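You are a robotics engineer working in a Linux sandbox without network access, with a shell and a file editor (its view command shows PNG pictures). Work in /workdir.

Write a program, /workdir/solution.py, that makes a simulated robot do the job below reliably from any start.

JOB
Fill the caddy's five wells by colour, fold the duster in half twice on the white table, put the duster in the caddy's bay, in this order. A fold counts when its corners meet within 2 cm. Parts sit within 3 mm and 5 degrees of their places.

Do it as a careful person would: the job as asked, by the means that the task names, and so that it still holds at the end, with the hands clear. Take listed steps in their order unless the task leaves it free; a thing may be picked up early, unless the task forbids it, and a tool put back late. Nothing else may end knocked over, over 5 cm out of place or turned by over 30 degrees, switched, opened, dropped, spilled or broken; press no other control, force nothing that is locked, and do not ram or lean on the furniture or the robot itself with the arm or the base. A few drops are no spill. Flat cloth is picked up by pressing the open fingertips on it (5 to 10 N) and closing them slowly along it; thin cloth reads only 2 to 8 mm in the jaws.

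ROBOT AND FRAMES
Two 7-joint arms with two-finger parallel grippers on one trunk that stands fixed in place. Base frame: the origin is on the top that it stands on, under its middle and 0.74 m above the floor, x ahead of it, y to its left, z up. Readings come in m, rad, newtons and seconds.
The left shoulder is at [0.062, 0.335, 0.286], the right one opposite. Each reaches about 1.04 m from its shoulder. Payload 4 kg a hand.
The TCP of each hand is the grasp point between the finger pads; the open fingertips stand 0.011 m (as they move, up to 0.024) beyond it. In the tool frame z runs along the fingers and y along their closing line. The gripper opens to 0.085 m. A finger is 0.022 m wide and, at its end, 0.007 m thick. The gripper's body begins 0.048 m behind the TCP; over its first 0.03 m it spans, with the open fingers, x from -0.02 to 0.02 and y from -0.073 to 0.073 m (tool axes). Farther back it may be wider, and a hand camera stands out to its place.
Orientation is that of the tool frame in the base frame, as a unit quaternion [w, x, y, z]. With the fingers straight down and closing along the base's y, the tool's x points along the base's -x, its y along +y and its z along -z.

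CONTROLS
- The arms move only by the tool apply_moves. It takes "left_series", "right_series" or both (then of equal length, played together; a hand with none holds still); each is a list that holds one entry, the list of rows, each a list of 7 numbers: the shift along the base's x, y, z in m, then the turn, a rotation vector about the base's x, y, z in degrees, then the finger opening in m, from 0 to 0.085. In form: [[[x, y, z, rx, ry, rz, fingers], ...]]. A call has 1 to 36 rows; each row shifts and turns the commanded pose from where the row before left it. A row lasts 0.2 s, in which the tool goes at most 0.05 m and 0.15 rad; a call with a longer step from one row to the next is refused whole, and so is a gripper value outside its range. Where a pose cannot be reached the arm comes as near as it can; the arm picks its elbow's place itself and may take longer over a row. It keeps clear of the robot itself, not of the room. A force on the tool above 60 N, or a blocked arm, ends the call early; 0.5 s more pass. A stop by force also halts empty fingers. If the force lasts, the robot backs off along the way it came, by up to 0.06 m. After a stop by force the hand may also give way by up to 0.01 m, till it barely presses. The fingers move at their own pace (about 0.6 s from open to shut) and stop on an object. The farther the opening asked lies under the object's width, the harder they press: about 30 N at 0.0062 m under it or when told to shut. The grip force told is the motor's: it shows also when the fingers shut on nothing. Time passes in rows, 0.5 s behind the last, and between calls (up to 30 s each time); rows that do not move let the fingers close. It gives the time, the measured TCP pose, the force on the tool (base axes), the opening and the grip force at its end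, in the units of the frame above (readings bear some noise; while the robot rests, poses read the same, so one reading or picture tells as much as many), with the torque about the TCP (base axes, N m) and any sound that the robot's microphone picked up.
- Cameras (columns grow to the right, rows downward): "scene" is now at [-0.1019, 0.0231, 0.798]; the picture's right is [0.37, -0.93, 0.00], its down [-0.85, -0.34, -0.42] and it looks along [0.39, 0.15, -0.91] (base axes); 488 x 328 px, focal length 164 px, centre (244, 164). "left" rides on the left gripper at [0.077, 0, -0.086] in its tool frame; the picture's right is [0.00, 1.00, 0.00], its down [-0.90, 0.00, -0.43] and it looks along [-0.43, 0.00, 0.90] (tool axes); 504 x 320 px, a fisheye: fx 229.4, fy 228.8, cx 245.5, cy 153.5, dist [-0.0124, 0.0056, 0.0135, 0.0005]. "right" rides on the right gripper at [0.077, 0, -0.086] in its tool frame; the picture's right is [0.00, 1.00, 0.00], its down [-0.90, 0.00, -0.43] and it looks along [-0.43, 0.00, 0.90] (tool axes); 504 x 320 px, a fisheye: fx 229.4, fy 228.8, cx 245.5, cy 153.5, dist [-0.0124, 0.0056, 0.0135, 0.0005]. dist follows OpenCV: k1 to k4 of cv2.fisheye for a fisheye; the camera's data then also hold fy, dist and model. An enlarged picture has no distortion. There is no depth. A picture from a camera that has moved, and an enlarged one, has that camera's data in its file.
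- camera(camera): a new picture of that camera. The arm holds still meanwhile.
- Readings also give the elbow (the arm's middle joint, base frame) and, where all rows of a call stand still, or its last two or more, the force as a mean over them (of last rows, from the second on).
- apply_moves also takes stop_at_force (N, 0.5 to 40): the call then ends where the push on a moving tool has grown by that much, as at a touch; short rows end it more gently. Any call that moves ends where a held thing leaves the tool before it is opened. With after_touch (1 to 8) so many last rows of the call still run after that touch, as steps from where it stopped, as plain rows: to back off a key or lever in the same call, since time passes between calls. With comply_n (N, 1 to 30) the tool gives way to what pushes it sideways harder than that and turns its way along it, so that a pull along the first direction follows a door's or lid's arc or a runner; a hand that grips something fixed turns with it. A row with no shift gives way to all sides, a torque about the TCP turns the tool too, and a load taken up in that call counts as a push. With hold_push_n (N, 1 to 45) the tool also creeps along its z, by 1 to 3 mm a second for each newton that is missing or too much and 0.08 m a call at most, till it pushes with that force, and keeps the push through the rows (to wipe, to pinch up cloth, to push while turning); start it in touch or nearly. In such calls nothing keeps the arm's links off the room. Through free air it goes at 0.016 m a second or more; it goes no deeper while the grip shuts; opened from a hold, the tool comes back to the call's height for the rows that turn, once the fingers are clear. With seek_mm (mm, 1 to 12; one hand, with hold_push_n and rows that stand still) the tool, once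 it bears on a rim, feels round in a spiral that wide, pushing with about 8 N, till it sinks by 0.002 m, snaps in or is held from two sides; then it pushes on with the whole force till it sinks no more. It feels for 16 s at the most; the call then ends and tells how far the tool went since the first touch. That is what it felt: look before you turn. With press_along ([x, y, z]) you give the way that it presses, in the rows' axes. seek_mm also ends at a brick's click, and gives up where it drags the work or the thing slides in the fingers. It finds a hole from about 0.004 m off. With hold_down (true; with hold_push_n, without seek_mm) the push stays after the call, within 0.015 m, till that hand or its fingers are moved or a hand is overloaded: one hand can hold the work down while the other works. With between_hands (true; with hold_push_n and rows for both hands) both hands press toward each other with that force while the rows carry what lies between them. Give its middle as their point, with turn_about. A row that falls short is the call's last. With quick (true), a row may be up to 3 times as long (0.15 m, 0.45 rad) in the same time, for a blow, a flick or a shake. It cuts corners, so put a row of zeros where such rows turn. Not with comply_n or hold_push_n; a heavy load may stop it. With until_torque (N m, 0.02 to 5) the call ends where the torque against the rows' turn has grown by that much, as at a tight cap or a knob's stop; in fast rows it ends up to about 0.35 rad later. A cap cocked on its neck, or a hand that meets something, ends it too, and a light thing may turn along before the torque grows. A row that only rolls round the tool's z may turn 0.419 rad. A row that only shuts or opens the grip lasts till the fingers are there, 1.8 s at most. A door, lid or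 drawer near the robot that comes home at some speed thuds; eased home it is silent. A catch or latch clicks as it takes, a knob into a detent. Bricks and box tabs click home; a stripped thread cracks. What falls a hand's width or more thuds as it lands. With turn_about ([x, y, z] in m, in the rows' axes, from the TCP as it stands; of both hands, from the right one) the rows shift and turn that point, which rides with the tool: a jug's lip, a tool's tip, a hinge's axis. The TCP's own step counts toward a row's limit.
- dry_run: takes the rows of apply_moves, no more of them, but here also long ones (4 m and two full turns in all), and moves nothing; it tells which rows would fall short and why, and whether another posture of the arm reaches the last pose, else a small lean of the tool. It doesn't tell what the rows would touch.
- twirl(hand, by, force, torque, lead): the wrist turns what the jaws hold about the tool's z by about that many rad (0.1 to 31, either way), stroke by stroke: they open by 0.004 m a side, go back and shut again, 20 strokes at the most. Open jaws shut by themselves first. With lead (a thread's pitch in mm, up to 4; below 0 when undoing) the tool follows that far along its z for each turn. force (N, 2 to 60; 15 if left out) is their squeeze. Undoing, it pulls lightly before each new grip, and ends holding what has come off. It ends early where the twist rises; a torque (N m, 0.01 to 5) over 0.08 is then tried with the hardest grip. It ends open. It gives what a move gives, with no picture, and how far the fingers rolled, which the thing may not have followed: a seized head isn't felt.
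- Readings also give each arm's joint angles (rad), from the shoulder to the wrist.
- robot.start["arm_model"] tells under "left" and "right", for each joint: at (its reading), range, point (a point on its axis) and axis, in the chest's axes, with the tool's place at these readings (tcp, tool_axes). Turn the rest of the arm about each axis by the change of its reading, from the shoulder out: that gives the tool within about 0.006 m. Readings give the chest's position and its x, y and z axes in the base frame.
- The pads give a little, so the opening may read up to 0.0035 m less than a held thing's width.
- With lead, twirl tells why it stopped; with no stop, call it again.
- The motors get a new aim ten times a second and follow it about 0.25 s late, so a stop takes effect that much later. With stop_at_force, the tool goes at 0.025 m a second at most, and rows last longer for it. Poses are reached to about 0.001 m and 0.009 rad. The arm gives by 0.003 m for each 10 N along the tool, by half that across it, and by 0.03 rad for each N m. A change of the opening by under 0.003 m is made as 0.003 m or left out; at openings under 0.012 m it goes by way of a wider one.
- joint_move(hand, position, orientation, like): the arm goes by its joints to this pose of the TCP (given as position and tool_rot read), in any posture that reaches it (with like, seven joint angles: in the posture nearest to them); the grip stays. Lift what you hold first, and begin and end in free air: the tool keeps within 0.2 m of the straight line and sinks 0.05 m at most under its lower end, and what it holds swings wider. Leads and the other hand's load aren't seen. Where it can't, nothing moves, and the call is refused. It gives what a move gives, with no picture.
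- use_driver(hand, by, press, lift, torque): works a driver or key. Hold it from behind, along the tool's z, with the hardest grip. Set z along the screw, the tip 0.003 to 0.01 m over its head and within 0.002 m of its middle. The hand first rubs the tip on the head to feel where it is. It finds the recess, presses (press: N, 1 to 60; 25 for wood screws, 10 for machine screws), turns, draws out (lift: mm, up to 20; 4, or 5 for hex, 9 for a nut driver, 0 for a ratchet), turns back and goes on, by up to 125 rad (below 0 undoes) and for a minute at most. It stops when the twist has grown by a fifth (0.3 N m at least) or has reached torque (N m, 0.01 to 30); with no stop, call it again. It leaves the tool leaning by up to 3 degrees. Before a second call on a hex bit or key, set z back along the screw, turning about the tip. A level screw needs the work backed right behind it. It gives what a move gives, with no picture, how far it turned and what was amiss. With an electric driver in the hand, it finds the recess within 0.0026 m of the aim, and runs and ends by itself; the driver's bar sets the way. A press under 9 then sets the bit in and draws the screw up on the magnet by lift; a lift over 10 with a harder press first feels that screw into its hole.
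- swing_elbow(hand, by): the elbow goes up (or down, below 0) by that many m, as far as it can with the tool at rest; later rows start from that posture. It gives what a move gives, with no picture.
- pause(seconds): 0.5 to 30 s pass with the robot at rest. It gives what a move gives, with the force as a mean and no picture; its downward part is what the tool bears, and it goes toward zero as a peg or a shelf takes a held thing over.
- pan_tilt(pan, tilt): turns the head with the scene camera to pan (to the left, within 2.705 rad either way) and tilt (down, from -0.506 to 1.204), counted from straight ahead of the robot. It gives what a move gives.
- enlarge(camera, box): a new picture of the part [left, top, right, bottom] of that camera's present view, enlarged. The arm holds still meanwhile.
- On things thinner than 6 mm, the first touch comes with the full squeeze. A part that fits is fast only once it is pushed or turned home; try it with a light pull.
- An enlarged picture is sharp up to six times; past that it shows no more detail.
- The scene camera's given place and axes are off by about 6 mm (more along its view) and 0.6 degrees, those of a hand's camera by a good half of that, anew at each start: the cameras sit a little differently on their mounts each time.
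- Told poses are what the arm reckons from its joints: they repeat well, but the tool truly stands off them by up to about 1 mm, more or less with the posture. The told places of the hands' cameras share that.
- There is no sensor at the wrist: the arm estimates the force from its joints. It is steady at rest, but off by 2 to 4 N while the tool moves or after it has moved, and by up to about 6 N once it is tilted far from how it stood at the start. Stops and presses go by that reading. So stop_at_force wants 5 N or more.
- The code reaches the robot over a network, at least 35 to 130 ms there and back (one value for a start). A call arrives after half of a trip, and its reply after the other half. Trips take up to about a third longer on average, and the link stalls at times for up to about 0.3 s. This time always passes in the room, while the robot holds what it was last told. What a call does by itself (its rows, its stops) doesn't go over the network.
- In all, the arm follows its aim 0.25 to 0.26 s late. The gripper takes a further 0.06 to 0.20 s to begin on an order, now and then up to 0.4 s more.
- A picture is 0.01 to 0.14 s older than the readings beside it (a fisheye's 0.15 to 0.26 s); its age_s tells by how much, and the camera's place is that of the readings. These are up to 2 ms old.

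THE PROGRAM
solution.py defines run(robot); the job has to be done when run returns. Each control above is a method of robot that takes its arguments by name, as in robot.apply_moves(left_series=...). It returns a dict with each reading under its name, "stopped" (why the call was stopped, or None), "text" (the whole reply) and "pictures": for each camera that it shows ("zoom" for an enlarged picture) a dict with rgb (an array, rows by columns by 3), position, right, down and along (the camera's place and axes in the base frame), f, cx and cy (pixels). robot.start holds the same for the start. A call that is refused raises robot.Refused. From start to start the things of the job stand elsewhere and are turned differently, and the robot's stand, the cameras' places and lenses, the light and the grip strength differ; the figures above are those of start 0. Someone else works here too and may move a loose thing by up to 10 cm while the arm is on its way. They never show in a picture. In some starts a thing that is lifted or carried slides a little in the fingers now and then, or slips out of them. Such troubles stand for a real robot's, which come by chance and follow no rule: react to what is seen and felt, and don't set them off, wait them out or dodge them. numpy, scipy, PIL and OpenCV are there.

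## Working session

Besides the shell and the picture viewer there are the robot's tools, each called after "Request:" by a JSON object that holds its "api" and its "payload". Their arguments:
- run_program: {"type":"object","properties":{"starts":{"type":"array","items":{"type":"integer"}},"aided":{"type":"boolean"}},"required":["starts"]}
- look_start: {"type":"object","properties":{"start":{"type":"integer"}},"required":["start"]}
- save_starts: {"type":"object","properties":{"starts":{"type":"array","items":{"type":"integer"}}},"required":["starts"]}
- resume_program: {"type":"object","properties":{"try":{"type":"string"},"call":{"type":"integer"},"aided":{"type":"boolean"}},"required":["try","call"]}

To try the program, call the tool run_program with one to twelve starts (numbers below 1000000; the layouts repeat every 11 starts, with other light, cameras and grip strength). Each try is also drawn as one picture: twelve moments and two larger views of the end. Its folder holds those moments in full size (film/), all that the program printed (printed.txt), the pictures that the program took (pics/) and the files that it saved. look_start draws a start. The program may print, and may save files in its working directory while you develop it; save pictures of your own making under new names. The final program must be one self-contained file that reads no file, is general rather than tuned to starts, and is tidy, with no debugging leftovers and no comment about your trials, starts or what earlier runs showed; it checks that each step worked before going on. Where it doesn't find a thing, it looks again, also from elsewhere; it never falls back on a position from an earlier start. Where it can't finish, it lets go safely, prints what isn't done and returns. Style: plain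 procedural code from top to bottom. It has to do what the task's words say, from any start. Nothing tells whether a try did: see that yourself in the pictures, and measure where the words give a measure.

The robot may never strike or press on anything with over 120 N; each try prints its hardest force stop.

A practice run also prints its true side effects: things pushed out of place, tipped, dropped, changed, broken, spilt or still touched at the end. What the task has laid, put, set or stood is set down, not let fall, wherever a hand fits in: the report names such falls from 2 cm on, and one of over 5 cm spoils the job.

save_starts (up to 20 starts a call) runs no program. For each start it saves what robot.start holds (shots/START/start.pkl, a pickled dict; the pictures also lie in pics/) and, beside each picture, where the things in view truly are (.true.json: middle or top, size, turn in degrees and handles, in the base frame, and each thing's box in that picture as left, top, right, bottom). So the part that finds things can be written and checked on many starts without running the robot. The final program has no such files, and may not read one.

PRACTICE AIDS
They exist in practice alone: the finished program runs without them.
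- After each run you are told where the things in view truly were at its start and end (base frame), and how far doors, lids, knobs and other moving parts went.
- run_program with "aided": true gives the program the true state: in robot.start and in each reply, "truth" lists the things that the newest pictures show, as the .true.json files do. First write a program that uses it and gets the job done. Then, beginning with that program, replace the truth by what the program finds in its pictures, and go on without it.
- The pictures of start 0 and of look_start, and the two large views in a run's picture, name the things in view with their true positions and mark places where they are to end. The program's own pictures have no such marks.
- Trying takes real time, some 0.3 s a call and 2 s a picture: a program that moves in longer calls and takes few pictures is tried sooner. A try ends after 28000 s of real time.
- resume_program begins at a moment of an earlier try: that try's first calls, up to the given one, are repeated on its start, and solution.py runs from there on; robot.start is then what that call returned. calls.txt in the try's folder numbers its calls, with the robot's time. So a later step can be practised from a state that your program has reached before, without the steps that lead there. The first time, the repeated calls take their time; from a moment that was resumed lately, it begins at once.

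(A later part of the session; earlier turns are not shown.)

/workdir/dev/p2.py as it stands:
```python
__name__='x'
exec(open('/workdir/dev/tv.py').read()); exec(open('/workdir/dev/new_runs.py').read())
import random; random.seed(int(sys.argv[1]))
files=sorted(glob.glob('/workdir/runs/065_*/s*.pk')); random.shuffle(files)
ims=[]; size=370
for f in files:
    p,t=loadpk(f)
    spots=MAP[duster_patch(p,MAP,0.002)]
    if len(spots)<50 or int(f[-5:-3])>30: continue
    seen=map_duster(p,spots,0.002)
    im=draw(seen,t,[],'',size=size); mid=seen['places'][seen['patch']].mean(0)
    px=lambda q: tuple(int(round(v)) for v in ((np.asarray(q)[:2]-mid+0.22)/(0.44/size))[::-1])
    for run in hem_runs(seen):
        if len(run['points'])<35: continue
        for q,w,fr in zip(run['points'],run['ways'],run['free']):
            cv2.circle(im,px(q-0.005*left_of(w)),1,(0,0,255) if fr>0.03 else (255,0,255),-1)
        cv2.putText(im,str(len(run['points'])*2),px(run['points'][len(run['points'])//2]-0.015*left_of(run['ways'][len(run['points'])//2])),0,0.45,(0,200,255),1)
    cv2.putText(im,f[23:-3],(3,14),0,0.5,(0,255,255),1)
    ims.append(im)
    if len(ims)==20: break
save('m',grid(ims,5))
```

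```bash
cd /workdir && cat src/i_fold.py dev/hook.py dev/lib.py
```

```text
# ---------------------------------------------------------------- spreading and folding the duster

def corner_pinch(corner):
    """The pinch that takes a corner: along its diagonal, as far in as it lies smooth."""
    inset = np.clip(corner["depth"] - 0.012, 0.032, 0.042)
    return corner["tip"] + inset * corner["inward"], heading(corner["inward"]), 0.04


def ranked_corners(seen):
    corners = [corner for corner in find_corners(seen) if corner["clear"] > 0.8 and corner["depth"] > 0.021]
    trace("corners", [(corner["tip"], corner["clear"], corner["bare"], corner["depth"]) for corner in corners])
    return sorted(corners, key=lambda corner: -corner["clear"] - 0.15 * corner["bare"] - 4 * min(corner["depth"], 0.05))


def rim_spots(seen):
    """Places all round the duster's outline that can stand in for corners, the farthest out first."""
    outline, middle = outline_of(seen)[0], seen["places"][seen["patch"]].mean(0)
    spots = []
    for tip in sorted(outline, key=lambda tip: -np.linalg.norm(tip - middle)):
        if all(np.linalg.norm(tip - spot["tip"]) > 0.06 for spot in spots):
            near = seen["places"][seen["patch"] & (np.linalg.norm(seen["places"] - tip, axis=2) < 0.04)]
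            spots.append({"tip": tip, "inward": unit(near.mean(0) - tip), "depth": 0.0})
    return spots


def neighbours(a, b):
    """Whether two corners lie as the ends of one outstretched edge do."""
    edge = b["tip"] - a["tip"]
    turns = np.array([wrap(heading(a["inward"]) - heading(edge)), -wrap(heading(b["inward"]) - heading(-edge))])
    return 0.26 < np.linalg.norm(edge) < 0.325 and np.abs(turns - 45 * np.sign(turns[0])).max() < 30


def stretch():
    """Draws the hands apart until the cloth between them is just taut."""
    def span():
        return np.linalg.norm(fingertips(S["aim"]["left"]) - fingertips(S["aim"]["right"]))

    before, stop = span(), spanned(S["aim"], 0.3)
    if span() < 0.3 and passable(together(S["aim"], [stop]), obstacles(duster=False)):
        move_together(stop, step=0.0025, stop_at_force=5)
        move_together(spanned(S["aim"], span() - 0.01))
    trace("stretched", before, span())


def lay_by_corners(seen, a, b):
    """Takes two neighbouring corners, lets the duster hang from them and draws it out flat; tells if it tried."""
    lead = heading(b["tip"] - a["tip"]) - 90 * np.sign(left_of(b["tip"] - a["tip"]) @ (a["inward"] + b["inward"]))
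    for slack in (0, 22, 45):
        plan = plan_lay(pinch_choices(corner_pinch(a), corner_pinch(b), slack=slack), [lead], SHEET, lambda grips: [0, 180])
        if plan:
            if pinch(plan["grips"], seen) and follow(plan):
                let_go(*HANDS, opening=0.035)
            return True
    return False


def take_second_corner(hand, spots, seen):
    """With one corner in the hand, takes one of the spots with the other and lays the duster by both."""
    held = S["aim"][hand]
    for spot in spots:
        choices = [{hand: held, other(hand): pose} for pose in pinch_poses(other(hand), *corner_pinch(spot))]
        across = heading(spot["tip"] - held[:2]) + 90
        plan = plan_lay([grips for grips in choices if gap_between(grips).min() > 0.01], [across, across + 180], SHEET, lambda grips: [0])
        if plan:
            if pinch({other(hand): plan["grips"][other(hand)]}, seen) and move_together(*plan["stops"][:2], step=0.025):
                stretch()
                plan = plan_lay([dict(S["aim"])], [heading(plan["way"])], SHEET, lambda grips: [heading(plan["way"])]) or plan
                if holding(*HANDS) and follow(plan):
                    let_go(*HANDS, opening=0.035)
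            return True
    return False


def draw_out(seen, corner):
    """Lifts the duster by one corner and draws it out long, till a neighbouring corner shows; tells if it tried."""
    plan = plan_lay(pinch_choices(corner_pinch(corner)), [heading(-corner["inward"])], KITE, kite_headings)
    if plan is None or not pinch(plan["grips"], seen):
        return plan is not None
    hand, = plan["grips"]
    for turns in ((180, 135, -135), (90, -90), ()):
        if plan is None or not follow(plan):
            break
        seen, held = see_duster(0.006), S["aim"][hand]
        spots = ranked_corners(seen) + ([] if turns else rim_spots(seen))
        spots = [spot for spot in spots if 0.17 < np.linalg.norm(spot["tip"] - held[:2]) < 0.3]
        if take_second_corner(hand, spots, seen) or not turns:
            break
        plan = plan_lay([{hand: held}], heading(plan["way"]) + np.array(turns), KITE, kite_headings)
    return True


def spread(seen, skip):
    """Makes one move toward a flat duster: by two corners if they show, else by one, passing over the skip best."""
    corners = ranked_corners(seen)
    pairs = [pair for pair in itertools.combinations(corners, 2) if neighbours(*pair)]
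    pairs.sort(key=lambda pair: -min(corner["depth"] + 0.1 * corner["clear"] for corner in pair))
    spots = corners + rim_spots(seen)
    if not (any(lay_by_corners(seen, *pair) for pair in pairs)
            or any(draw_out(seen, spot) for spot in spots[skip:] + spots[:skip])):
        raise Stuck("the duster can't be pinched where it lies")


def corners_ahead(corners, a, b, lead):
    """Those of the corners that lie flat, half a side along lead from the ends a and b of a crease."""
    found = [[corner for corner in corners if corner["bare"] > 0.5 and corner["inward"] @ unit(edge["inward"] - lead) > 0.9
              and np.linalg.norm(edge["spot"] + SIDE / 2 * lead - corner["tip"]) < 0.03] for edge in (a, b)]
    return [near[0] for near in found if near]


def plan_first_fold(seen):
    """The plan to lift a flat duster by the middles of two facing edges and lay it doubled, its best half below; or None."""
    def leaves_room(stop, way):
        middle, half = np.mean([pose[:2] for pose in stop.values()], axis=0) + 0.01 * way, SIDE / 2 * left_of(way)
        strip = middle + np.array([-half, half, half - SIDE / 2 * way, -half - SIDE / 2 * way])
        return all(ridge_choices(strip + shift) for shift in LEEWAY)

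    creases = creases_of(seen)
    corners = find_corners(seen) if creases else []
    back = 180
    ways = [(corners_ahead(corners, a, b, toward(lead)), a, b, lead) for a, b in creases
            for lead in heading(b["spot"] - a["spot"]) + np.array([90, -90])]
    for below, a, b, lead in sorted(ways, key=lambda way: abs(wrap(way[3] - back)) - 360 * len(way[0])):
        choices = pinch_choices(*((edge["spot"] + 0.016 * edge["inward"], lead, 0.04) for edge in (a, b)))
        plan = plan_lay(choices, [lead], STRIP, lambda grips: [back], leaves_room)
        if plan:
            trace("below", len(below))
            return dict(plan, stops=[spanned(stop, SIDE - 0.035) for stop in plan["stops"]], below=below)
    return None


def first_fold(seen, plan):
    """Makes the first fold; gives the way that its back faces, or None."""
    if pinch(plan["grips"], seen) and follow(plan):
        let_go(*HANDS)
        return {"way": plan["way"]}
    return None


def open_corners(corners):
    """The two corners of the doubled duster at which its own corners lie."""
    return [{"tip": corners[k], "inward": unit(unit(corners[k - 1] - corners[k]) + unit(corners[k - 3] - corners[k]))} for k in (2, 3)]


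def clamp(hand, pose, deeper):
    """Slides the open jaws over the raised layers and shuts them, by steps deeper till all four are in; tells whether they hold."""
    if not travel(hand, changed(pose, -0.08 * axes_of(pose)[:, 2]), things=obstacles(duster=False)):
        return False
    for steps in range(3):
        there = changed(pose, steps * deeper)
        if not move(hand, changed(S["aim"][hand], opening=pose[6]), there, step=0.012):
            return False
        play({hand: np.array([changed(there, opening=opening) for opening in np.linspace(pose[6], 0, 5)])})
        rest()
        trace("clamp", width(hand), width(other(hand)))
        if width(hand) > FOUR_LAYERS:
            break
    return holding(hand)


def ridge_grips(hand, corners):
    """Poses for the second fold: hand pinches the folded edge and lifts it, the other takes the ridge's open end and levels it."""
    middle = (corners[0] + corners[1]) / 2
    out = unit(middle - (corners[2] + corners[3]) / 2)
    pinching = wound(hand, make_pose(middle - 0.0055 * out, 0.027, heading(out), 10, opening=0.045))
    lifted = changed(pinching, z=0.097, opening=0.0)
    taking = wound(other(hand), make_pose(pinching[:2] - 0.133 * out, 0.039, heading(-out), 26, opening=0.055))
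    level = make_pose(pinching[:2] - 0.133 * out, 0.077, taking[3], 7, opening=0.0)
    return pinching, lifted, taking, level


def ridge_choices(corners):
    """For each hand that can raise the ridge, where both hands then hold it."""
    things, choices = obstacles(duster=False), []
    for hand in HANDS:
        pinching, lifted, taking, level = ridge_grips(hand, corners)
        if passable({hand: np.array([pinching, lifted, lifted]), other(hand): np.array([changed(level, z=0.15), taking, level])}, things):
            choices.append({hand: lifted, other(hand): level})
    return choices


def plan_second_fold(corners):
    leads = heading(corners[1] - corners[0]) + np.array([0, 180])
    choices = ridge_choices(corners)
    return plan_lay(choices, leads, PACK, lambda grips: [90, -90]) if choices else None


def second_fold(seen, corners, plan):
    """Raises a ridge across the doubled duster, takes both its ends and lays it fourfold.

    Gives the way that its back faces and which of the back's corners is the closed one, or None.
    """
    hand = next(iter(plan["grips"]))
    pinching, lifted, taking, level = ridge_grips(hand, corners)
    deeper = at(0.012 * toward(pinching[3]), -0.004)
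    if not (pinch({hand: pinching}, seen) and move(hand, lifted, step=0.01) and clamp(other(hand), taking, deeper)):
        return None
    if holding(*HANDS) and move(other(hand), level, step=0.012) and follow(plan):
        let_go(*HANDS)
        move_together(plan["stops"][1], step=0.04)
        return {"way": plan["way"], "closed": int(plan["lead"] @ (corners[1] - corners[0]) < 0)}
    return None


def neat(seen, way, folds):
    """The corners of the duster, its back facing way, if it lies neatly folded that many times; else None."""
    corners = folded_corners(seen, way)
    if corners is None:
        return None
    sides = sides_of(corners)
    trace("neat", folds, sides, share_open(seen))
    over = sides - np.array([SIDE / folds, SIDE / 2] * 2)
    return corners if -0.025 < over.min() and over.max() < 0.02 else None


# ---------------------------------------------------------------- into the bay

# The hand's way along a diagonal of the bay: how far past its middle, how high, and how far it is tipped ahead.
INTO_BAY = ((-0.11, 0.2, 0), (-0.11, 0.155, 0), (-0.075, 0.125, 0), (-0.025, 0.09, -10), (-0.003, 0.072, -25),
            (-0.002, 0.05, -25), (0.005, 0.04, 0))


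def stops_in_bay(pose, out):
    """The way and the stops by which the hand, holding the pack in pose with its free corners toward out, lays it in the bay."""
    hand, (middle, (along, away)) = S["near"], bay_frame()
    for way in (unit(along - away), unit(-along - away), unit(along + away), unit(away - along)):
        turn = wound(hand, make_pose(middle, 0.1, pose[3] + heading(way) - heading(out)))[3] - pose[3]
        upright = {hand: make_pose(pose, pose[2], pose[3])}
        stops = [carried(upright, at(middle + ahead * way, z), turn, way, tilt, 30) for ahead, z, tilt in INTO_BAY]
        if None not in stops:
            opened = {hand: changed(stops[-1][hand], OPEN / 2 * way, z=0.06, opening=OPEN)}
            if passable(together(stops[0], stops[1:]), obstacles(duster=False)) and passable(together(stops[-1], [opened]), obstacles(duster=False)):
                return way, stops
    return None, None


def plan_into_bay(corners, closed):
    """The pinch through all four layers, just inside the pack's free corners, from which it can be laid in the bay; or None."""
    tip = corners[closed - 2]
    out = unit(tip - corners[closed])
    options = []
    for pose in pinch_poses(S["near"], tip - 0.068 * out, heading(out), 0.08):
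        way, stops = stops_in_bay(pose, out)
        if stops:
            last = stops[-1][S["near"]]
            options.append((abs(last[3] - pose[3]) + 3 * abs(last[4]) + 200 * (way @ bay_frame()[1][1] > 0), {"pose": pose, "out": out}))
    return min(options, key=lambda option: option[0])[1] if options else None


def unpinch(hand, out):
    """Sets the pinch down and spreads it flat again: the finger on the side of out draws away from the other."""
    move(hand, changed(S["aim"][hand], z=0.01), step=0.004, stop_at_force=5)
    spread_fingers({hand: OPEN / 2 * out}, OPEN, 8)


def put_in_bay(seen, plan):
    """Carries the pack by its free corners to the bay and lays it in; gives the way that they face, or None."""
    hand, out = S["near"], plan["out"]
    if not pinch({hand: plan["pose"]}, seen, push=10):
        return None
    held = S["aim"][hand]
    move(hand, changed(held, -0.005 * out, z=0.06), step=0.012)
    rest(1.0)
    trace("raised", width(hand))
    if width(hand) < EIGHT_LAYERS:
        move(hand, changed(held, z=0.04), step=0.012)
        unpinch(hand, out)
        return None
    move_together(carried({hand: held}, at(held[:2] - 0.06 * out, 0.2), 0, out, 0, 30), step=0.015)
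    for _ in range(3):
        (way, stops), before, things = stops_in_bay(plan["pose"], out), bay_frame()[0], obstacles(duster=False)
        things[:, 2] += 0.07 * (things[:, 3] < 0.5)
        if not (stops and holding(hand) and travel(hand, stops[0][hand], load=0.16, least=0.2, step=0.025, things=things)):
            return None
        rest()
        trace("over the bay", way, width(hand), stops[-1][hand])
        if not follow_caddy(look(hand)) or np.linalg.norm(bay_frame()[0] - before) < 0.005:
            break
    if not (holding(hand) and move_together(*stops[1:], step=0.015)):
        return None
    unpinch(hand, way)
    return {"way": way}


def lies_in_bay(way):
    """Whether the duster lies folded within the bay's walls, its free corners toward way."""
    hand = S["near"]
    if not any(view(hand, at(bay_frame()[0], 0), distance, 10, (0, 30, -30, 60, -60)) for distance in (0.33, 0.42)):
        raise Stuck("the duster can't be checked in the bay")
    follow_caddy(look(hand))
    middle, axes = bay_frame()
    seen = map_duster(look(hand, around(middle, 0.15)), around(middle, 0.12)[:, :2], 0.012)
    inside = np.all(np.abs((seen["places"][seen["patch"]] - middle) @ axes.T) < BAY / 2 + 0.005, axis=1)
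    trace("in bay", inside.mean(), (seen["places"][seen["patch"]].mean(0) - middle) @ [way, left_of(way)])
    neat(seen, way, 2)
    return True


def fold_duster():
    S["heap"] = np.zeros((0, 4))
    folds, laid, spreads, ironed = 0, None, 0, False
    for _ in range(30):
        put_down()
        seen = see_duster(0.002 + 0.003 * folds)
        corners = neat(seen, laid["way"], folds) if folds else None
        if corners is None:
            folds, plan = 0, plan_first_fold(seen)
            if plan is None:
                spread(seen, spreads // 4)
                spreads, ironed = spreads + 1, False
                continue
        else:
            planner = plan_second_fold if folds == 1 else lambda tips: plan_into_bay(tips, laid["closed"])
            plan = planner(corners)
            if plan is None:
                turn = slide(seen, corners, ridge_choices if folds == 1 else planner)
                if turn is None:
                    raise Stuck("the arms have no room to go on with the folded duster")
                laid["way"] = turned(laid["way"], turn)
                continue
        rough = [] if ironed or folds == 2 else open_corners(corners) if folds else plan["below"]
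        if rough:
            iron(seen, rough)
            ironed = True
            continue
        done = first_fold(seen, plan) if folds == 0 else second_fold(seen, corners, plan) if folds == 1 else put_in_bay(seen, plan)
        if done:
            folds, laid, ironed = folds + 1, done, False
        if folds == 3 and lies_in_bay(laid["way"]):
            put_down()
            return
    raise Stuck("the duster is not folded and in the bay")




# ---- practice only
import time as _time
_LOG = open("log.txt", "w")
_T = {"t": 0, "n": 0, "truth": {}, "t0": _time.time()}
np.set_printoptions(precision=4, suppress=True, linewidth=200)
def trace(*a):
    print("[%d %.0fs]" % (_T["n"], _T["t"]), *[round(float(x), 4) if isinstance(x, (float, np.floating)) else x for x in a], file=_LOG, flush=True)
class _Robot:
    def __init__(self, robot):
        self._r = robot; self.start = robot.start; self.Refused = robot.Refused
        self._see(robot.start)
    def _see(self, r):
        _T["t"] = r.get("time_s", _T["t"])
        for t in r.get("truth", []) or []:
            old = _T["truth"].get(t["name"])
            _T["truth"][t["name"]] = t
    def __getattr__(self, name):
        def call(**kw):
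            try:
                r = getattr(self._r, name)(**kw)
            except self._r.Refused as e:
                trace("REFUSED", name, str(e)[:300]); raise
            _T["n"] += 1
            self._see(r)
            if name == "dry_run":
                if "fall short" in r["text"]: trace("DRY", r["text"][:200])
            elif r.get("stopped") and "stop_at_force" not in kw: trace("STOP", name, r["stopped"][:150])
            elif name == "apply_moves":
                extra = [l for l in r["text"].split("\n") if "short" in l or "sound" in l or "heard" in l]
                if extra: trace("NOTE", extra)
            if name in ("camera", "enlarge") and "truth" in r:
                import json
                with open("truth.jsonl", "a") as f: f.write(json.dumps({"n": _T["n"], "t": _T["t"], "pos": [float(x) for x in list(r["pictures"].values())[0]["position"]], "truth": r["truth"]}) + "\n")
            return r
        return call
def dump(name):
    import pickle
    def slim(p): return {k: v for k, v in p.items() if k not in ("hsv", "balanced") and k not in HUES}
    d = {k: v for k, v in S.items() if k not in ("robot", "landmarks", "head saw")}
    d["lens"] = {k: slim(v) for k, v in S["lens"].items()}
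    d["calls"] = _T["n"]
    pickle.dump(d, open(name + ".pkl", "wb"))
def _note(tag, pic):
    import pickle
    _T["k"] = _T.get("k", 0) + 1
    cv2.imwrite("s%02d_%s.png" % (_T["k"], tag), pic["rgb"][:, :, ::-1])
    t = _T["truth"].get("duster", {})
    c = np.array(t.get("own_corners", np.zeros((4, 3)))); d = np.linalg.norm(c[:, None] - c, axis=2)
    trace("TRUE", _T["k"], tag, (c * 1000).round().astype(int).tolist(), t.get("lies_open"), "dist", np.sort(d[np.triu_indices(4, 1)] * 1000).round().astype(int).tolist())
    pickle.dump((tag, {k: v for k, v in pic.items() if k not in ("hsv", "balanced") and k not in HUES}, t, S["white"].get(pic["camera"])), open("s%02d.pk" % _T["k"], "wb"))
_map_duster = map_duster
def map_duster(pic, spots, z):
    _note("seen", pic); dump("at%d" % _T["n"]); return _map_duster(pic, spots, z)
_run = run
def run(robot):
    try:
        _run(_Robot(robot))
    finally:
        dump("end")
        trace("END wall", _time.time() - _T["t0"], "cpu", _time.process_time())
import json,glob,pickle,os,sys
for f in sorted(glob.glob('/workdir/src/*.py')): exec(compile(open(f).read(),f,'exec'))
def reset():
    S['mount']={c:np.zeros(6) for c in ('left','right','scene')}; S['white']={}
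reset()
def load(png,camera=None):
    j=json.load(open(png[:-4]+'.json')); j['rgb']=cv2.imread(png)[:,:,::-1].copy()
    camera=camera or ('scene' if j['position'][2]>0.75 else 'left')
    return prepare(j,camera)
def save(name,im):
    if im.dtype!=np.uint8: im=(np.clip(im,0,1)*255).astype(np.uint8)
    cv2.imwrite('/workdir/pics/'+name+'.png',im[:,:,::-1] if im.ndim==3 else im)
def grid(ims,cols):
    H=max(i.shape[0] for i in ims);W=max(i.shape[1] for i in ims)
    cols=min(cols,len(ims));rows=(len(ims)+cols-1)//cols
    m=np.zeros((rows*H,cols*W,3),np.uint8)
    for k,i in enumerate(ims):
        if i.dtype!=np.uint8: i=(np.clip(i,0,1)*255).astype(np.uint8)
        if i.ndim==2: i=np.dstack([i]*3)
        r,c=divmod(k,cols);m[r*H:r*H+i.shape[0],c*W:c*W+i.shape[1]]=i
    return m
def trace(*a): pass
def loadpk(f):
    tag,pic,t,white=pickle.load(open(f,'rb'))
    S['white'][pic['camera']]=white; pose=pic['pose']
    p=prepare({k:v for k,v in pic.items() if k not in HUES},pic['camera']); p['pose']=pose; return p,t
```

```bash
cd /workdir && cat src/f_wells.py
```

```text
# ---------------------------------------------------------------- filling the wells

# Leans of the tool at which a part can be stood on the table, and those that only let it be moved.
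STANDING_LEANS = (35, 45, 20, 0, -20, -35, -55, -65, -75)
LYING_LEANS = (90, 75, 60, 105, 120, -90, -105, -120)
HOVER = 0.13  # at this height the fingertips pass over every part


def over_well(part, lean, z):
    """The pose over the part's well: the jaws close across the row, the wrist is on its empty end."""
    row = S["wells"]["blue"] - S["wells"]["purple"]
    return wound(S["near"], make_pose(S["wells"][part["colour"]], z, heading(row), lean, opening=0.0))


def lean_for(part):
    """The least lean at which the arm gets down to the part's well with room to spare."""
    for lean in (12, 18, 24, 30, 35, 40):
        poses = [over_well(part, lean, z) for z in (part["grip"], 0.12)]
        if posture(S["near"], poses)[2].min() > 0.06:
            return lean
    raise Stuck(f"the {part['colour']} well is out of reach")


def tilt_toward(axis, yaw):
    return np.degrees(np.arctan2(axis[:2] @ toward(yaw), axis[2]))


def grip_pose(hand, part, foot, axis, yaw, lean):
    """The pose that grips the part; on a fallen one, the fingertips stay just off the ground."""
    place = foot + axis * part["grip"]
    if not upright(axis):
        tips = 0.0235 * np.cos(np.radians(lean)) + 0.011 * abs(np.sin(np.radians(lean)))
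        place = place - 0.01 * axis + at(toward(yaw) * 0.01 * np.sin(np.radians(lean)), tips + 0.003 - part["radius"])
    opening = 2 * part["radius"] + (0.024 if upright(axis) else 0.016)
    return wound(hand, make_pose(place, place[2], yaw, lean, opening=opening))


def grips(hand, part, foot, axis, leans):
    """Poses that grip the part so that it is upright at one of the tool's leans, the clearest first."""
    outward = heading(foot[:2] - S["shoulder"][hand][:2])
    yaws = outward + np.arange(-150, 151, 15) if upright(axis) else heading(axis) + np.array([0, 180])
    things = obstacles(but=part["colour"], duster=False)
    ways = []
    for yaw, (rank, lean) in itertools.product(yaws, enumerate(leans)):
        lean += tilt_toward(axis, yaw)
        if -58 < lean < 41:
            pose = grip_pose(hand, part, foot, axis, yaw, lean)
            path = np.array([changed(pose, (0, 0, dz)) for dz in (0, 0.04, 0.08, 0.11)])
            if posture(hand, path)[2].min() > 0.03:
                gap = min(gap_to_things(path, things), gap_to_robot(hand, path).min())
                turning = abs(pose[3] - S["aim"][hand][3]) + abs(wrap(yaw - outward)) + 25 * rank
                if gap > 0.002 and gap_to_table(path) > 0.008:
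                    ways.append((min(gap, gap_to_things(path, S["heap"]) + 0.01, 0.03) - turning * 2e-5, pose))
    return [pose for _, pose in sorted(ways, key=lambda way: -way[0])]


def holds(hand, part):
    return -0.005 < width(hand) - 2 * part["radius"] < 0.003


def held_at(hand, pose=None):
    """Foot and axis of the part in the jaws, as the hand stands or would stand at pose."""
    pose = measured(hand) if pose is None else pose
    return pose[:3] + axes_of(pose) @ S["held"][0], axes_of(pose) @ S["held"][1]


def look_closely(hand, part):
    """Measures the part anew from where the hand stands; tells how far it is off, or None if it's gone."""
    colour = part["colour"]
    foot, axis = S["loose"][colour]
    middle = foot + axis * middle_of(part)
    pic = look(hand, around(middle, 0.045 if upright(axis) else 0.06, 0, part["height"]))
    if upright(axis):
        score, foot, axis = find_part(pic, part, foot, 0.05)
    else:
        tilt = np.degrees(np.arccos(axis[2]))
        u, score = climb(lambda u: overlap(pic, part, *placed(part, at(u, middle[2]), u[2], tilt)),
                         [*middle[:2], heading(axis)], [0.003, 0.003, 4])
        foot, axis = placed(part, at(u, middle[2]), u[2], tilt)
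    trace("close", colour, score, foot, axis)
    if score > 0.62:
        S["loose"][colour] = foot, axis
        return np.linalg.norm(foot + axis * middle_of(part) - middle)
    score, foot, axis = find_part(look(hand), part, middle, 0.25)
    trace("wide", colour, score, foot, axis)
    if score > 0.35:
        S["loose"][colour] = foot, axis
    else:
        S["ruled out"].append(middle[:2])
        del S["loose"][colour]
    return None


def take(hand, part, poses):
    """Looks at the part from close by and grips it in one of the poses; tells whether the jaws hold it."""
    colour = part["colour"]
    was_upright = upright(S["loose"][colour][1])
    pose = next((pose for pose in poses[:4] if travel(hand, changed(pose, z=HOVER), least=HOVER)), None)
    if pose is None:
        return False
    rest()
    note_parts(look(hand), pose, 0.25, but=colour)
    off = look_closely(hand, part)
    if off is None or off > 0.025 or upright(S["loose"][colour][1]) != was_upright:
        return False
    foot, axis = S["loose"][colour]
    yaw = pose[3] if was_upright else pose[3] + wrap(2 * (heading(axis) - pose[3])) / 2
    pose = grip_pose(hand, part, foot, axis, yaw, pose[4])
    above = changed(pose, z=HOVER)
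    if gap_to_things(np.linspace(above, pose, 5), obstacles(but=colour, duster=False)) < 0:
        return False
    S["aim"][hand] = measured(hand)
    down = move(hand, above, changed(pose, z=part["height"] + 0.03)) and move(hand, pose, pose, stop_at_force=12)
    rest()
    if down and was_upright:
        pic = look(hand, around(foot, 0.03, 0, part["height"]))
        xy, score = climb(lambda u: overlap(pic, part, at(u, foot[2]), UP), foot[:2], [0.002, 0.002])
        trace("between", score, xy - foot[:2])
        down = score > 0.5 and np.linalg.norm(xy - foot[:2]) < 0.005
    if down:
        move(hand, changed(pose, opening=2 * part["radius"] + 0.004), changed(pose, opening=0.0))
        rest()
    trace("grip", down, width(hand), measured(hand)[:3] - pose[:3])
    if not (down and holds(hand, part)):
        grip(hand, pose[6])
        move(hand, changed(S["aim"][hand], z=above[2]))
        return False
    axes = measured_axes(hand)
    S["held"] = axes.T @ (foot - S["now"][hand + "_position"]) * [1, 0, 1], unit(axes.T @ axis * [1, 0, 1])
    del S["loose"][colour]
    S["ruled out"].clear()
    return True


def lowest_hang(part):
    """How far under the TCP the part's foot may slide before the jaws lose it."""
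    return max(top for top, radius, _, _ in part["shape"] if radius > 850 * part["radius"]) / 1000 + 0.005


def lost(hand, part):
    """Tells whether the part has left the jaws, and if so looks where it has come to rest."""
    if holds(hand, part):
        return False
    trace("slipped", part["colour"], measured(hand))
    now = S["aim"][hand]
    move(hand, changed(now, opening=0.06), changed(now, z=max(now[2], 0.16), opening=0.06))
    rest(1.5)
    note_parts(look(hand), now, 0.3)
    return True


def refit_held(hand, part):
    """Measures how the part has slid and turned in the jaws; tells whether it still sits well."""
    foot, axis = held_at(hand)
    now, axes = measured(hand), measured_axes(hand)
    pic = look(hand, np.concatenate([around(p, 0.03, p[2], p[2]) for p in (foot - 0.04 * axis, foot + part["height"] * axis)]))

    def moved(u):
        turn = Rotation.from_rotvec(axes[:, 1] * np.radians(u[1])).as_matrix()
        return now[:3] + turn @ (foot - axis * u[0] - now[:3]), turn @ axis

    def match(u):
        return overlap(pic, part, *moved(u)) - 0.002 * abs(u[1])

    start = max(itertools.product(np.arange(0, 0.045, 0.005), range(-30, 31, 10)), key=match)
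    u, score = climb(match, start, [0.002, 3])
    trace("held", u, score, match([0, 0]))
    slid_only = abs(u[1]) < 4
    foot, axis = moved([u[0], 0] if slid_only else u)
    S["held"] = axes.T @ (foot - now[:3]), axes.T @ axis
    return slid_only and u[0] < 0.016


def carry(hand, part, goal):
    """Takes the part in the jaws to goal, low and slowly; tells whether it is still there."""
    hang, now = lowest_hang(part), S["aim"][hand]
    move(hand, changed(now, z=max(now[2] + 0.02, hang + 0.012)), step=0.02)
    for _ in range(2):
        if holds(hand, part) and travel(hand, goal, load=hang, least=hang + 0.012, step=0.025):
            break
    rest()
    if lost(hand, part):
        return False
    if np.abs(S["aim"][hand] - goal)[:3].max() > 0.02:
        raise Stuck(f"there is no clear way for the {part['name']}")
    return True


def draw_from_wall(part):
    """Rolls a part that lies against a wall of the caddy away from it, between open fingers just over the wall."""
    hand = S["near"]
    foot, axis = S["loose"][part["colour"]]
    middle, inward = foot + axis * middle_of(part), toward(heading(axis) + 90)
    inward = inward * np.sign(inward @ (bay_frame()[0] - middle[:2])) * (1 if ground(middle) else -1)
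    for lean, turn in itertools.product((0, 15, -15, 30, -30), (0, 180)):
        pose = grip_pose(hand, part, foot, axis, heading(axis) + turn, lean)
        pose[2] += WELL_TOP - ground(middle) - 0.0015
        path = np.array([changed(pose, z=HOVER), pose, changed(pose, inward * 0.05)])
        if fits(hand, path, S["tall"]) and travel(hand, path[0], least=HOVER):
            if move(hand, changed(pose, (0, 0, 0.02))) and move(hand, pose, stop_at_force=8):
                move(hand, path[2], step=0.004, stop_at_force=15)
            rest(1.0)
            move(hand, changed(S["aim"][hand], z=HOVER))
            return True
    return False


def release(hand, part):
    grip(hand, 2 * part["radius"] + 0.014)
    move(hand, changed(S["aim"][hand], z=max(S["aim"][hand][2], part["height"] + 0.05)))


def free_spots(near):
    """Places on the open table, the roomiest and nearest first."""
    spots = np.array(list(itertools.product(np.arange(0.16, S["edge"] - 0.1, 0.04), np.arange(-0.24, 0.25, 0.04))))
    things = obstacles()
    room = (np.linalg.norm(spots[:, None] - things[:, :2], axis=2) - things[:, 2]).min(1)
    cost = np.linalg.norm(spots - near[:2], axis=1) - 5 * np.minimum(room, 0.08)
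    return [spots[k] for k in np.argsort(cost) if room[k] > 0.035]


def choose_grip(part, foot, axis):
    """The hand and poses that bring the part furthest: to its well, else upright, else to another place."""
    hands = (S["near"], other(S["near"]))
    options = [("well", hands[0], [lean_for(part)])] if upright(axis) else []
    options += [(aim, hand, leans) for aim, leans in (("stand", STANDING_LEANS), ("lay", LYING_LEANS)) for hand in hands]
    for aim, hand, leans in options:
        poses = grips(hand, part, foot, axis, leans)
        if poses:
            return aim, hand, poses
    return None, None, []


def set_aside(hand, part, stand):
    """Sets the part in the jaws down on the open table, upright or flat, where it is better to take."""
    now = measured(hand)
    tilt = tilt_toward(held_at(hand)[1], now[3])
    lean = now[4] - tilt + (0 if stand else 90 * np.sign(tilt))
    things = obstacles()
    for spot, turn in itertools.product(free_spots(now), sorted(range(-150, 151, 30), key=abs)):
        pose = wound(hand, make_pose(spot, 0, heading(spot - S["shoulder"][hand][:2]) + turn, lean, opening=0.0))
        foot, axis = held_at(hand, pose)
        pose[:3] += at(spot, 0 if stand else part["radius"]) - foot
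        foot, axis = held_at(hand, pose)
        path = np.array([changed(pose, (0, 0, dz), opening=0.06) for dz in (0, 0.05, 0.1)])
        next_leans = [lean_for(part)] if stand else STANDING_LEANS
        if fits(hand, path, things) and gap_to_table(path) > 0.008 and grips(S["near"], part, foot, axis, next_leans):
            break
    else:
        raise Stuck(f"there is no room to set the {part['name']} down")
    if carry(hand, part, changed(pose, z=max(pose[2] + 0.03, lowest_hang(part) + 0.015))):
        refit_held(hand, part)
        pose[4] -= np.clip(tilt_toward(held_at(hand)[1], pose[3]), -25, 25) if stand else 0
        foot, axis = held_at(hand, pose)
        pose[2] += (0 if stand else part["radius"]) - foot[2]
        foot, axis = held_at(hand, pose)
        move(hand, changed(pose, z=max(pose[2] + 0.012, S["aim"][hand][2])), changed(pose, (0, 0, 0.012)), step=0.02)
        move(hand, changed(pose, (0, 0, -0.01)), step=0.003, stop_at_force=6)
        release(hand, part)
        S["loose"][part["colour"]] = foot, axis


def match_in_well(pic, part, well, z=WELL_FLOOR):
    wall = part["radius"] * 1000 + 4.5
    sunk = dict(part, shape=((18, wall, wall, LABEL),) + tuple(row for row in part["shape"] if row[0] > 18))
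    return overlap(pic, sunk, at(well, z), UP)


def seated(pic, part):
    """Whether the picture shows the part standing on its well's floor."""
    down, perched = (match_in_well(pic, part, S["wells"][part["colour"]], z) for z in (WELL_FLOOR, WELL_FLOOR + 0.012))
    trace("seated", down, perched)
    return down > max(perched, 0.55)


def follow_caddy(pic):
    """Measures anew where the filled caddy stands, by the parts in its wells; tells whether they showed."""
    wells = np.array([S["wells"][part["colour"]] for part in PARTS])
    middle = wells.mean(0)

    def moved(u):
        return middle + u[:2] + turned(wells - middle, u[2])

    def match(u):
        return np.mean(sorted(match_in_well(pic, part, well) for part, well in zip(PARTS, moved(u)))[2:])

    starts = [np.zeros(3)]
    if match(starts[0]) > 0.55:
        trace("caddy stays", match(starts[0]))
        return True
    for part, well in zip(PARTS, wells):
        _, _, stats, centres = cv2.connectedComponentsWithStats((colour_map(pic, part["colour"]) > 0.5).astype(np.uint8))
        for index in 1 + np.argsort(-stats[1:, cv2.CC_STAT_AREA])[:2]:
            xy = on_level(pic, centres[index], middle_of(part))[:2]
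            starts += [np.append(xy - middle - turned(well - middle, turn), turn) for turn in range(-30, 31, 5)]
    u, score = climb(match, max(starts, key=match), [0.003, 0.003, 1.5])
    trace("caddy", match(starts[0]), u, score)
    if score > 0.55:
        S["wells"] = {part["colour"]: well for part, well in zip(PARTS, moved(u))}
    return score > 0.55


def follow_well(part):
    """Measures the part's well from over it and moves the others with it; tells whether it was where expected."""
    hand, well = S["near"], S["wells"][part["colour"]]
    xy, score = find_well(look(hand, around(well, 0.035, 0, WELL_TOP)), part, well, 0.012)
    trace("well", score, xy, xy - well)
    if score > 0.25:
        S["wells"] = {colour: place + xy - well for colour, place in S["wells"].items()}
        return True
    move(hand, changed(S["aim"][hand], z=0.22), step=0.025)
    rest()
    refind_wells(look(hand))
    return False


def put_in_well(part):
    """Carries the part in the jaws to its well and sets it in."""
    hand, colour = S["near"], part["colour"]
    lean = measured(hand)[4] - tilt_toward(held_at(hand)[1], measured(hand)[3])
    for _ in range(3):
        if not carry(hand, part, over_well(part, lean, lowest_hang(part) + WELL_TOP + 0.025)):
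            return
        ready = follow_well(part)
        if ready:
            break
    if not (refit_held(hand, part) and ready):
        set_aside(hand, part, True)
        return
    well = S["wells"][colour]
    S["aim"][hand] = measured(hand)
    above = changed(S["aim"][hand], at(well, WELL_TOP + 0.012) - held_at(hand)[0])
    move(hand, above, above, step=0.02)
    if lost(hand, part):
        return
    for _ in range(3):
        off = well - held_at(hand)[0][:2]
        trace("above", off)
        if np.linalg.norm(off) < 0.0004:
            break
        move(hand, changed(S["aim"][hand], (*off * 0.8, -0.002)))
    move(hand, changed(S["aim"][hand], (0, 0, WELL_FLOOR - held_at(hand)[0][2])), step=0.003, stop_at_force=7)
    trace("down", held_at(hand)[0] - at(well, 0), S["now"]["stopped"], S["now"][hand + "_force"])
    for search in ({}, {"seek_mm": 4}):
        if held_at(hand)[0][2] > 0.014 and holds(hand, part):
            play({hand: np.array([S["aim"][hand]] * 3)}, hold_push_n=8, press_along=[0, 0, -1], **search)
            trace("push", search, held_at(hand)[0] - at(well, 0), S["now"]["text"][-200:])
    if held_at(hand)[0][2] > 0.017 and holds(hand, part):
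        set_aside(hand, part, True)
        return
    well = held_at(hand)[0][:2]
    release(hand, part)
    rest()
    S["wells"][colour] = well
    if seated(look(hand, around(well, 0.04, 0, part["height"] + 0.02)), part):
        S["filled"].add(colour)
    else:
        S["loose"][colour] = placed(part, at(well, 0.04), 0, 30)


def fill_wells():
    for part in PARTS:
        colour = part["colour"]
        for _ in range(10):
            if colour not in S["loose"]:
                survey([part])
            if colour not in S["loose"]:
                S["ruled out"].clear()
                continue
            if not upright(S["loose"][colour][1]) and not study_fallen(part):
                del S["loose"][colour]
                continue
            aim, hand, poses = choose_grip(part, *S["loose"][colour])
            trace("plan", colour, aim, hand)
            if aim is None:
                if not draw_from_wall(part):
                    raise Stuck(f"the {part['name']} can't be gripped where it is")
                continue
            park(other(hand))
            if take(hand, part, poses):
                if aim == "well":
                    put_in_well(part)
                else:
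                    set_aside(hand, part, aim == "stand")
            if colour in S["filled"]:
                survey([])
                break
        else:
            raise Stuck(f"the {part['name']} did not get into its well")
```

```bash
cd /workdir && cat dev/tv.py dev/tw.py dev/seq.py; python3 dev/seq.py runs/065_* | cut -c1-260 | head -120
```

```text
exec(open('/workdir/dev/lib.py').read())
S['edge']=0.6
def draw(seen,t,cs,label,size=380):
    p=seen['pic']; mid=seen['places'][seen['patch']].mean(0)
    places=square(mid,0.22,0.44/size)
    im=np.dstack([from_above(p,p['balanced'][...,k],places,0.002) for k in range(3)]); im=(np.clip(im,0,1)*255).astype(np.uint8).copy()
    px=lambda q: tuple(int(round(v)) for v in ((np.asarray(q)[:2]-places[0,0])/(0.44/size))[::-1])
    for k,q in enumerate(t.get('own_corners',[])): cv2.circle(im,px(q),6,(0,140,0),1); cv2.putText(im,str(k),(px(q)[0]+6,px(q)[1]+12),0,0.4,(0,120,0),1)
    for c in cs or []:
        cv2.line(im,px(c['tip']),px(c['tip']+c['inward']*c['depth']),(0,0,255),1); cv2.putText(im,'%d'%(c['clear']*100),px(c['tip']-0.012*c['inward']),0,0.4,(0,0,255),1)
    cv2.putText(im,label,(3,14),0,0.45,(0,0,0),1)
    return im
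if __name__=='__main__':
    ims=[]; d=sys.argv[2]
    for k in range(int(sys.argv[3]),int(sys.argv[4])+1):
        p,t=loadpk('/workdir/runs/%s/s%02d.pk'%(d,k))
        spots=MAP[duster_patch(p,MAP,0.002)]
        if len(spots)<50: continue
        seen=map_duster(p,spots,0.002); cs=[c for c in find_corners(seen) if c['clear']>0.6]
        ims.append(draw(seen,t,cs,'%d %.2f'%(k,t.get('lies_open',0))))
    save('m',grid(ims,int(sys.argv[1])))
__name__='x'
exec(open('/workdir/dev/tv.py').read())
ims=[]
for spec in sys.argv[2:]:
    d,ks=spec.split(':'); 
    for part in ks.split(','):
      a,b=(part.split('-')+[part])[:2] if '-' in part else (part,part)
      for k in range(int(a),int(b)+1):
        p,t=loadpk('/workdir/runs/%s/s%02d.pk'%(d,k))
        spots=MAP[duster_patch(p,MAP,0.002)]
        if len(spots)<50: continue
        seen=map_duster(p,spots,0.002); cs=[c for c in find_corners(seen) if c['clear']>0.7]
        ims.append(draw(seen,t,cs,'',size=310)); cv2.putText(ims[-1],'%s %d %.2f'%(d[9:],k,t.get('lies_open',0)),(3,14),0,0.5,(0,255,255),1)
save('m',grid(ims,int(sys.argv[1])))
import sys,re
for d in sys.argv[1:]:
    out=[]
    for l in open(f'runs/{d}/log.txt'):
        m=re.search(r'TRUE (\d+) seen .*\]\] ([\d.None]+) dist',l)
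        if m: out.append(f"{m[1]}:{m[2]}")
        elif 'neat' in l: out.append('N'+l.split('neat ')[1][0])
        elif 'below' in l: out.append('F1')
        elif 'stretched' in l: out.append('s2')
        elif 'clamp' in l: out.append('cl')
        elif 'raised' in l: out.append('BAY')
        elif 'STOP' in l: out.append('STOP('+('drop' if 'left the tool' in l else 'force' if 'force' in l else '?')+')')
        elif 'pinched' in l:
            w=[float(x) for x in re.findall(r', ([\d.]+)\)',l)]
            out.append('P%d%s'%(len(w),'x' if min(w)<0.0006 else ''))
        elif 'END' in l: out.append(l.strip())
    print(d,' '.join(out)); print()Traceback (most recent call last):
  File "/workdir/dev/seq.py", line 4, in <module>
    for l in open(f'runs/{d}/log.txt'):
             ~~~~^^^^^^^^^^^^^^^^^^^^^
FileNotFoundError: [Errno 2] No such file or directory: 'runs/runs/065_start0/log.txt'
```

```bash
cd /workdir && python3 dev/p2.py 3 && ls runs/065_start0 | head -30
```

```text
at333.pkl
at347.pkl
at353.pkl
at381.pkl
at403.pkl
at431.pkl
at463.pkl
at491.pkl
at523.pkl
at539.pkl
at572.pkl
at596.pkl
calls.txt
end.pkl
film
film.png
log.txt
pics
printed.txt
s01.pk
s01_seen.png
s02.pk
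s02_seen.png
s03.pk
s03_seen.png
s04.pk
s04_seen.png
s05.pk
s05_seen.png
s06.pk
```

```bash
cd /workdir && python3 dev/seq.py $(cd runs; ls -d 065_*) | cut -c1-700
```

```text
065_start0 STOP(drop) 1:0.18 P1 2:0.32 3:0.41 P1 s2 4:0.67 P2x 5:0.65 P2 6:0.97 F1 7:0.98 F1 P2 8:0.51 N1 9:0.51 N1 STOP(drop) 10:0.51 N1 P1 cl 11:0.27 N2 P1 BAY 12:0.24 N2 [602 974s] END wall 1459.9023 cpu 28.7133

065_start1 STOP(?) [410 548s] END wall 625.8857 cpu 21.2777

065_start10 1:0.21 P1 2:0.19 P1 3:0.19 4:0.19 5:0.16 6:0.18 P1 7:0.38 8:0.32 P1 s2 9:0.34 P1x 10:0.35 11:0.35 12:0.35 13:0.35 14:0.35 P1 15:0.35 P1 s2 16:0.47 P1 17:0.33 18:0.3 19:0.25 P1 s2 20:0.32 P2x 21:0.3 P1 22:0.4 P1 s2 23:0.56 P1 24:0.34 P1 s2 25:0.35 P1 26:0.29 P1 s2 27:0.44 P1 28:0.3 29:0.3 30:0.35 P1 s2 31:0.43 P1 32:0.31 33:0.3 34:0.29 P1 s2 35:0.34 P1 36:0.3 37:0.33 P1 s2 38:0.45 39:0.45 40:0.45 41:0.45 42:0.45 43:0.45 44:0.45 45:0.45 46:0.45 47:0.45 48:0.45 49:0.45 50:0.45 [846 1642s] END wall 3055.1367 cpu 80.7818

065_start2 1:0.21 P1 2:0.34 3:0.43 4:0.38 P1 s2 5:0.52 P2x 6:0.52 P1x 7:0.51 P1 8:0.46 9:0.39 P1 s2 10:0.85 P2 STOP(force) 11:0.92 F1 12:0.96 F1 P2 13:0.5 N1 STOP(drop) 14:0.5 N1 P1 15:0.21 P1 16:0.34 P1 s2 17:0.47 18:0.47 19:0.47 P1 20:0.37 21:0.35 P1 s2 22:0.49 23:0.49 P1 24:0.32 P1 s2 25:0.3 P1 26:0.23 27:0.24 P1 s2 28:0.4 P2 29:0.89 P2 30:0.9 P2 31:0.92 F1 32:0.96 F1 33:0.96 F1 P2 34:0.5 N1 35:0.5 N1 P1 36:0.2 N1 P1 37:0.24 38:0.18 39:0.2 40:0.22 P1 41:0.21 42:0.2 43:0.14 44:0.17 P1 45:0.19 46:0.21 47:0.21 P1 s2 48:0.24 P1 49:0.4 P1 s2 50:0.47 P2x 51:0.47 P2 [1257 2509s] END wall 4728.2058 cpu 137.8821

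065_start3 STOP(?) STOP(drop) 1:0.2 P1 2:0.34 3:0.35 P1 s2 4:0.43 P1x 5:0.44 P1 6:0.34 P1 s2 7:0.71 P1x 8:0.73 P1 9:0.37 P1 s2 10:0.67 P2 11:0.39 P1 12:0.29 P1 s2 13:0.73 P2 STOP(drop) 14:0.49 P1 15:0.52 16:0.45 P1x 17:0.45 P1 18:0.3 19:0.29 20:0.27 P1 s2 21:0.34 P1 22:0.31 23:0.31 P1 s2 24:0.28 P1 25:0.4 P1 s2 26:0.69 P1 27:0.43 28:0.27 29:0.31 P1 s2 30:0.32 P1 31:0.45 32:0.31 P1 s2 33:0.73 P2x 34:0.76 P2x 35:0.76 P1 STOP(drop) 36:0.72 P1 37:0.34 38:0.36 P1 s2 39:0.54 P1 40:0.34 41:0.35 P1 s2 42:0.45 P1 43:0.29 44:0.33 45:0.31 P1 s2 46:0.53 P1 47:0.32 P1 s2 48:0.31 P1 49:0.39 50:0.27 51:0.35 P1 s2 52:0.38 P1 53:0.22 54:0.25 55:0.26 P1 s2 56:0.4 P1 57:0.32 58:0.25 59:0.27 P1x 60:0.28 P1 61:0

065_start4 1:0.24 P1 2:0.35 3:0.37 P1 s2 4:0.39 P1 5:0.27 6:0.28 P1 s2 7:0.38 P1 8:0.46 9:0.31 P1 s2 10:0.55 P1 11:0.36 STOP(drop) 12:0.18 P1 13:0.38 14:0.38 P1 s2 15:0.5 P1 16:0.34 17:0.38 18:0.34 P1 s2 19:0.41 P1x 20:0.42 P1 21:0.37 22:0.3 P1 s2 23:0.88 F1 24:0.88 P2 STOP(drop) 25:0.47 P1 26:0.4 27:0.3 28:0.41 P1 s2 29:0.4 P1 30:0.31 31:0.36 P1 s2 32:0.6 P1 33:0.36 P1 s2 34:0.47 P1 35:0.32 P1 s2 36:0.37 P1 37:0.33 38:0.25 39:0.24 P1 s2 40:0.5 P2x 41:0.48 P1 42:0.57 P1 s2 43:0.47 P2 44:0.93 F1 45:0.93 F1 P2 46:0.5 N1 STOP(drop) 47:0.5 N1 P1 cl 48:0.28 N2 P1 49:0.37 P1 s2 50:0.5 P1 51:0.38 P1 s2 52:0.74 P2x 53:0.72 P2x 54:0.75 P2 STOP(drop) 55:0.36 P1 56:0.37 57:0.4 58:0.35 P1 s2 59:0.44 P1 

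065_start5 STOP(drop) STOP(drop) STOP(drop) STOP(drop) STOP(?) [355 459s] END wall 481.3985 cpu 17.6491

065_start6 STOP(drop) 1:0.21 P1 2:0.28 P1 s2 3:0.45 P1 4:0.52 P1 s2 5:0.61 P1x 6:0.64 P1 7:0.36 8:0.32 P1 s2 9:0.47 P1 10:0.31 P1 s2 11:0.32 P1 12:0.25 P1 s2 13:0.43 P1x 14:0.42 P1x 15:0.41 P1 16:0.36 P1 s2 17:0.42 P1 18:0.35 19:0.39 P1 s2 20:0.97 F1 STOP(drop) 21:0.97 F1 P2 22:0.51 N1 23:0.49 N1 P1 cl cl 24:0.3 P1 25:0.33 P1 STOP(drop) s2 26:0.39 P2x 27:0.4 P2 28:0.36 P1 29:0.37 30:0.33 31:0.32 P1 s2 32:0.4 P1 33:0.4 P1 s2 34:0.33 P1 35:0.39 P1 s2 36:0.39 P1 37:0.35 38:0.33 P1 s2 39:0.67 P2 STOP(drop) 40:0.33 P1 STOP(drop) 41:0.25 P1 42:0.28 43:0.25 P1 s2 44:0.66 P1 45:0.32 P1 s2 46:0.43 P2x 47:0.44 P2x 48:0.44 P2x 49:0.43 P2x 50:0.43 P2x [1240 2395s] END wall 4345.9671 cpu 75.8125

065_start7 1:0.21 P1 2:0.39 3:0.4 4:0.41 P1 s2 5:0.42 P1x 6:0.41 P1x 7:0.41 P1 8:0.37 P1 s2 9:0.84 F1 10:0.9 F1 P2 11:0.51 N1 12:0.51 N1 P1 cl 13:0.29 P1x 14:0.29 P1 15:0.37 16:0.29 17:0.31 P1 s2 18:0.42 P1 19:0.29 20:0.27 P1 s2 21:0.77 P1 22:0.34 23:0.39 24:0.33 P1 s2 25:0.61 P2 26:0.91 27:0.91 P2x 28:0.91 P1 29:0.56 30:0.33 31:0.48 P1 s2 32:0.52 P2 STOP(drop) 33:0.4 P1 34:0.42 35:0.36 36:0.31 P1 s2 37:0.4 P1 38:0.36 39:0.41 P1 s2 40:0.51 P1 41:0.36 42:0.35 43:0.27 P1 s2 44:0.4 P1 45:0.27 46:0.29 P1 s2 47:0.37 P1 48:0.33 P1 s2 49:0.67 P1 50:0.34 P1 s2 51:0.54 P1 52:0.26 P1x 53:0.28 P1 54:0.32 55:0.34 56:0.28 P1 s2 57:0.45 P2 STOP(drop) 58:0.39 P1 59:0.49 60:0.38 P1 s2 61:0.76 P1 62:0.41 63:

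065_start8 1:0.21 P1 2:0.31 3:0.33 4:0.28 P1 s2 5:0.48 P1x 6:0.48 P1 7:0.45 P1 s2 8:0.84 F1 9:0.91 F1 P2 10:0.5 N1 P2 11:0.94 F1 STOP(force) 12:0.97 F1 13:0.97 F1 P2 14:0.5 N1 15:0.52 N1 P1 16:0.23 P1 17:0.24 18:0.2 19:0.22 20:0.23 P1 21:0.41 P1 s2 22:0.77 P1 23:0.3 24:0.31 P1 s2 25:0.36 P1 26:0.26 P1x 27:0.3 P1 28:0.34 P1 s2 29:0.44 P1 30:0.27 P1 s2 31:0.3 P1 32:0.34 33:0.35 34:0.44 P1 s2 35:0.48 36:0.48 37:0.48 38:0.48 39:0.48 40:0.48 P1 41:0.32 42:0.37 P1 s2 43:0.48 P1 44:0.32 45:0.33 P1 s2 46:0.3 P2x 47:0.32 P1 48:0.28 49:0.2 P1 s2 50:0.36 P1 51:0.4 52:0.58 P1 s2 53:0.85 P1 54:0.51 55:0.36 56:0.32 P1 s2 57:0.44 P1 58:0.36 P1 s2 [1201 2400s] END wall 4254.1512 cpu 114.0266

065_start9 STOP(drop) STOP(drop) [332 398s] END wall 483.2424 cpu 16.7052
```

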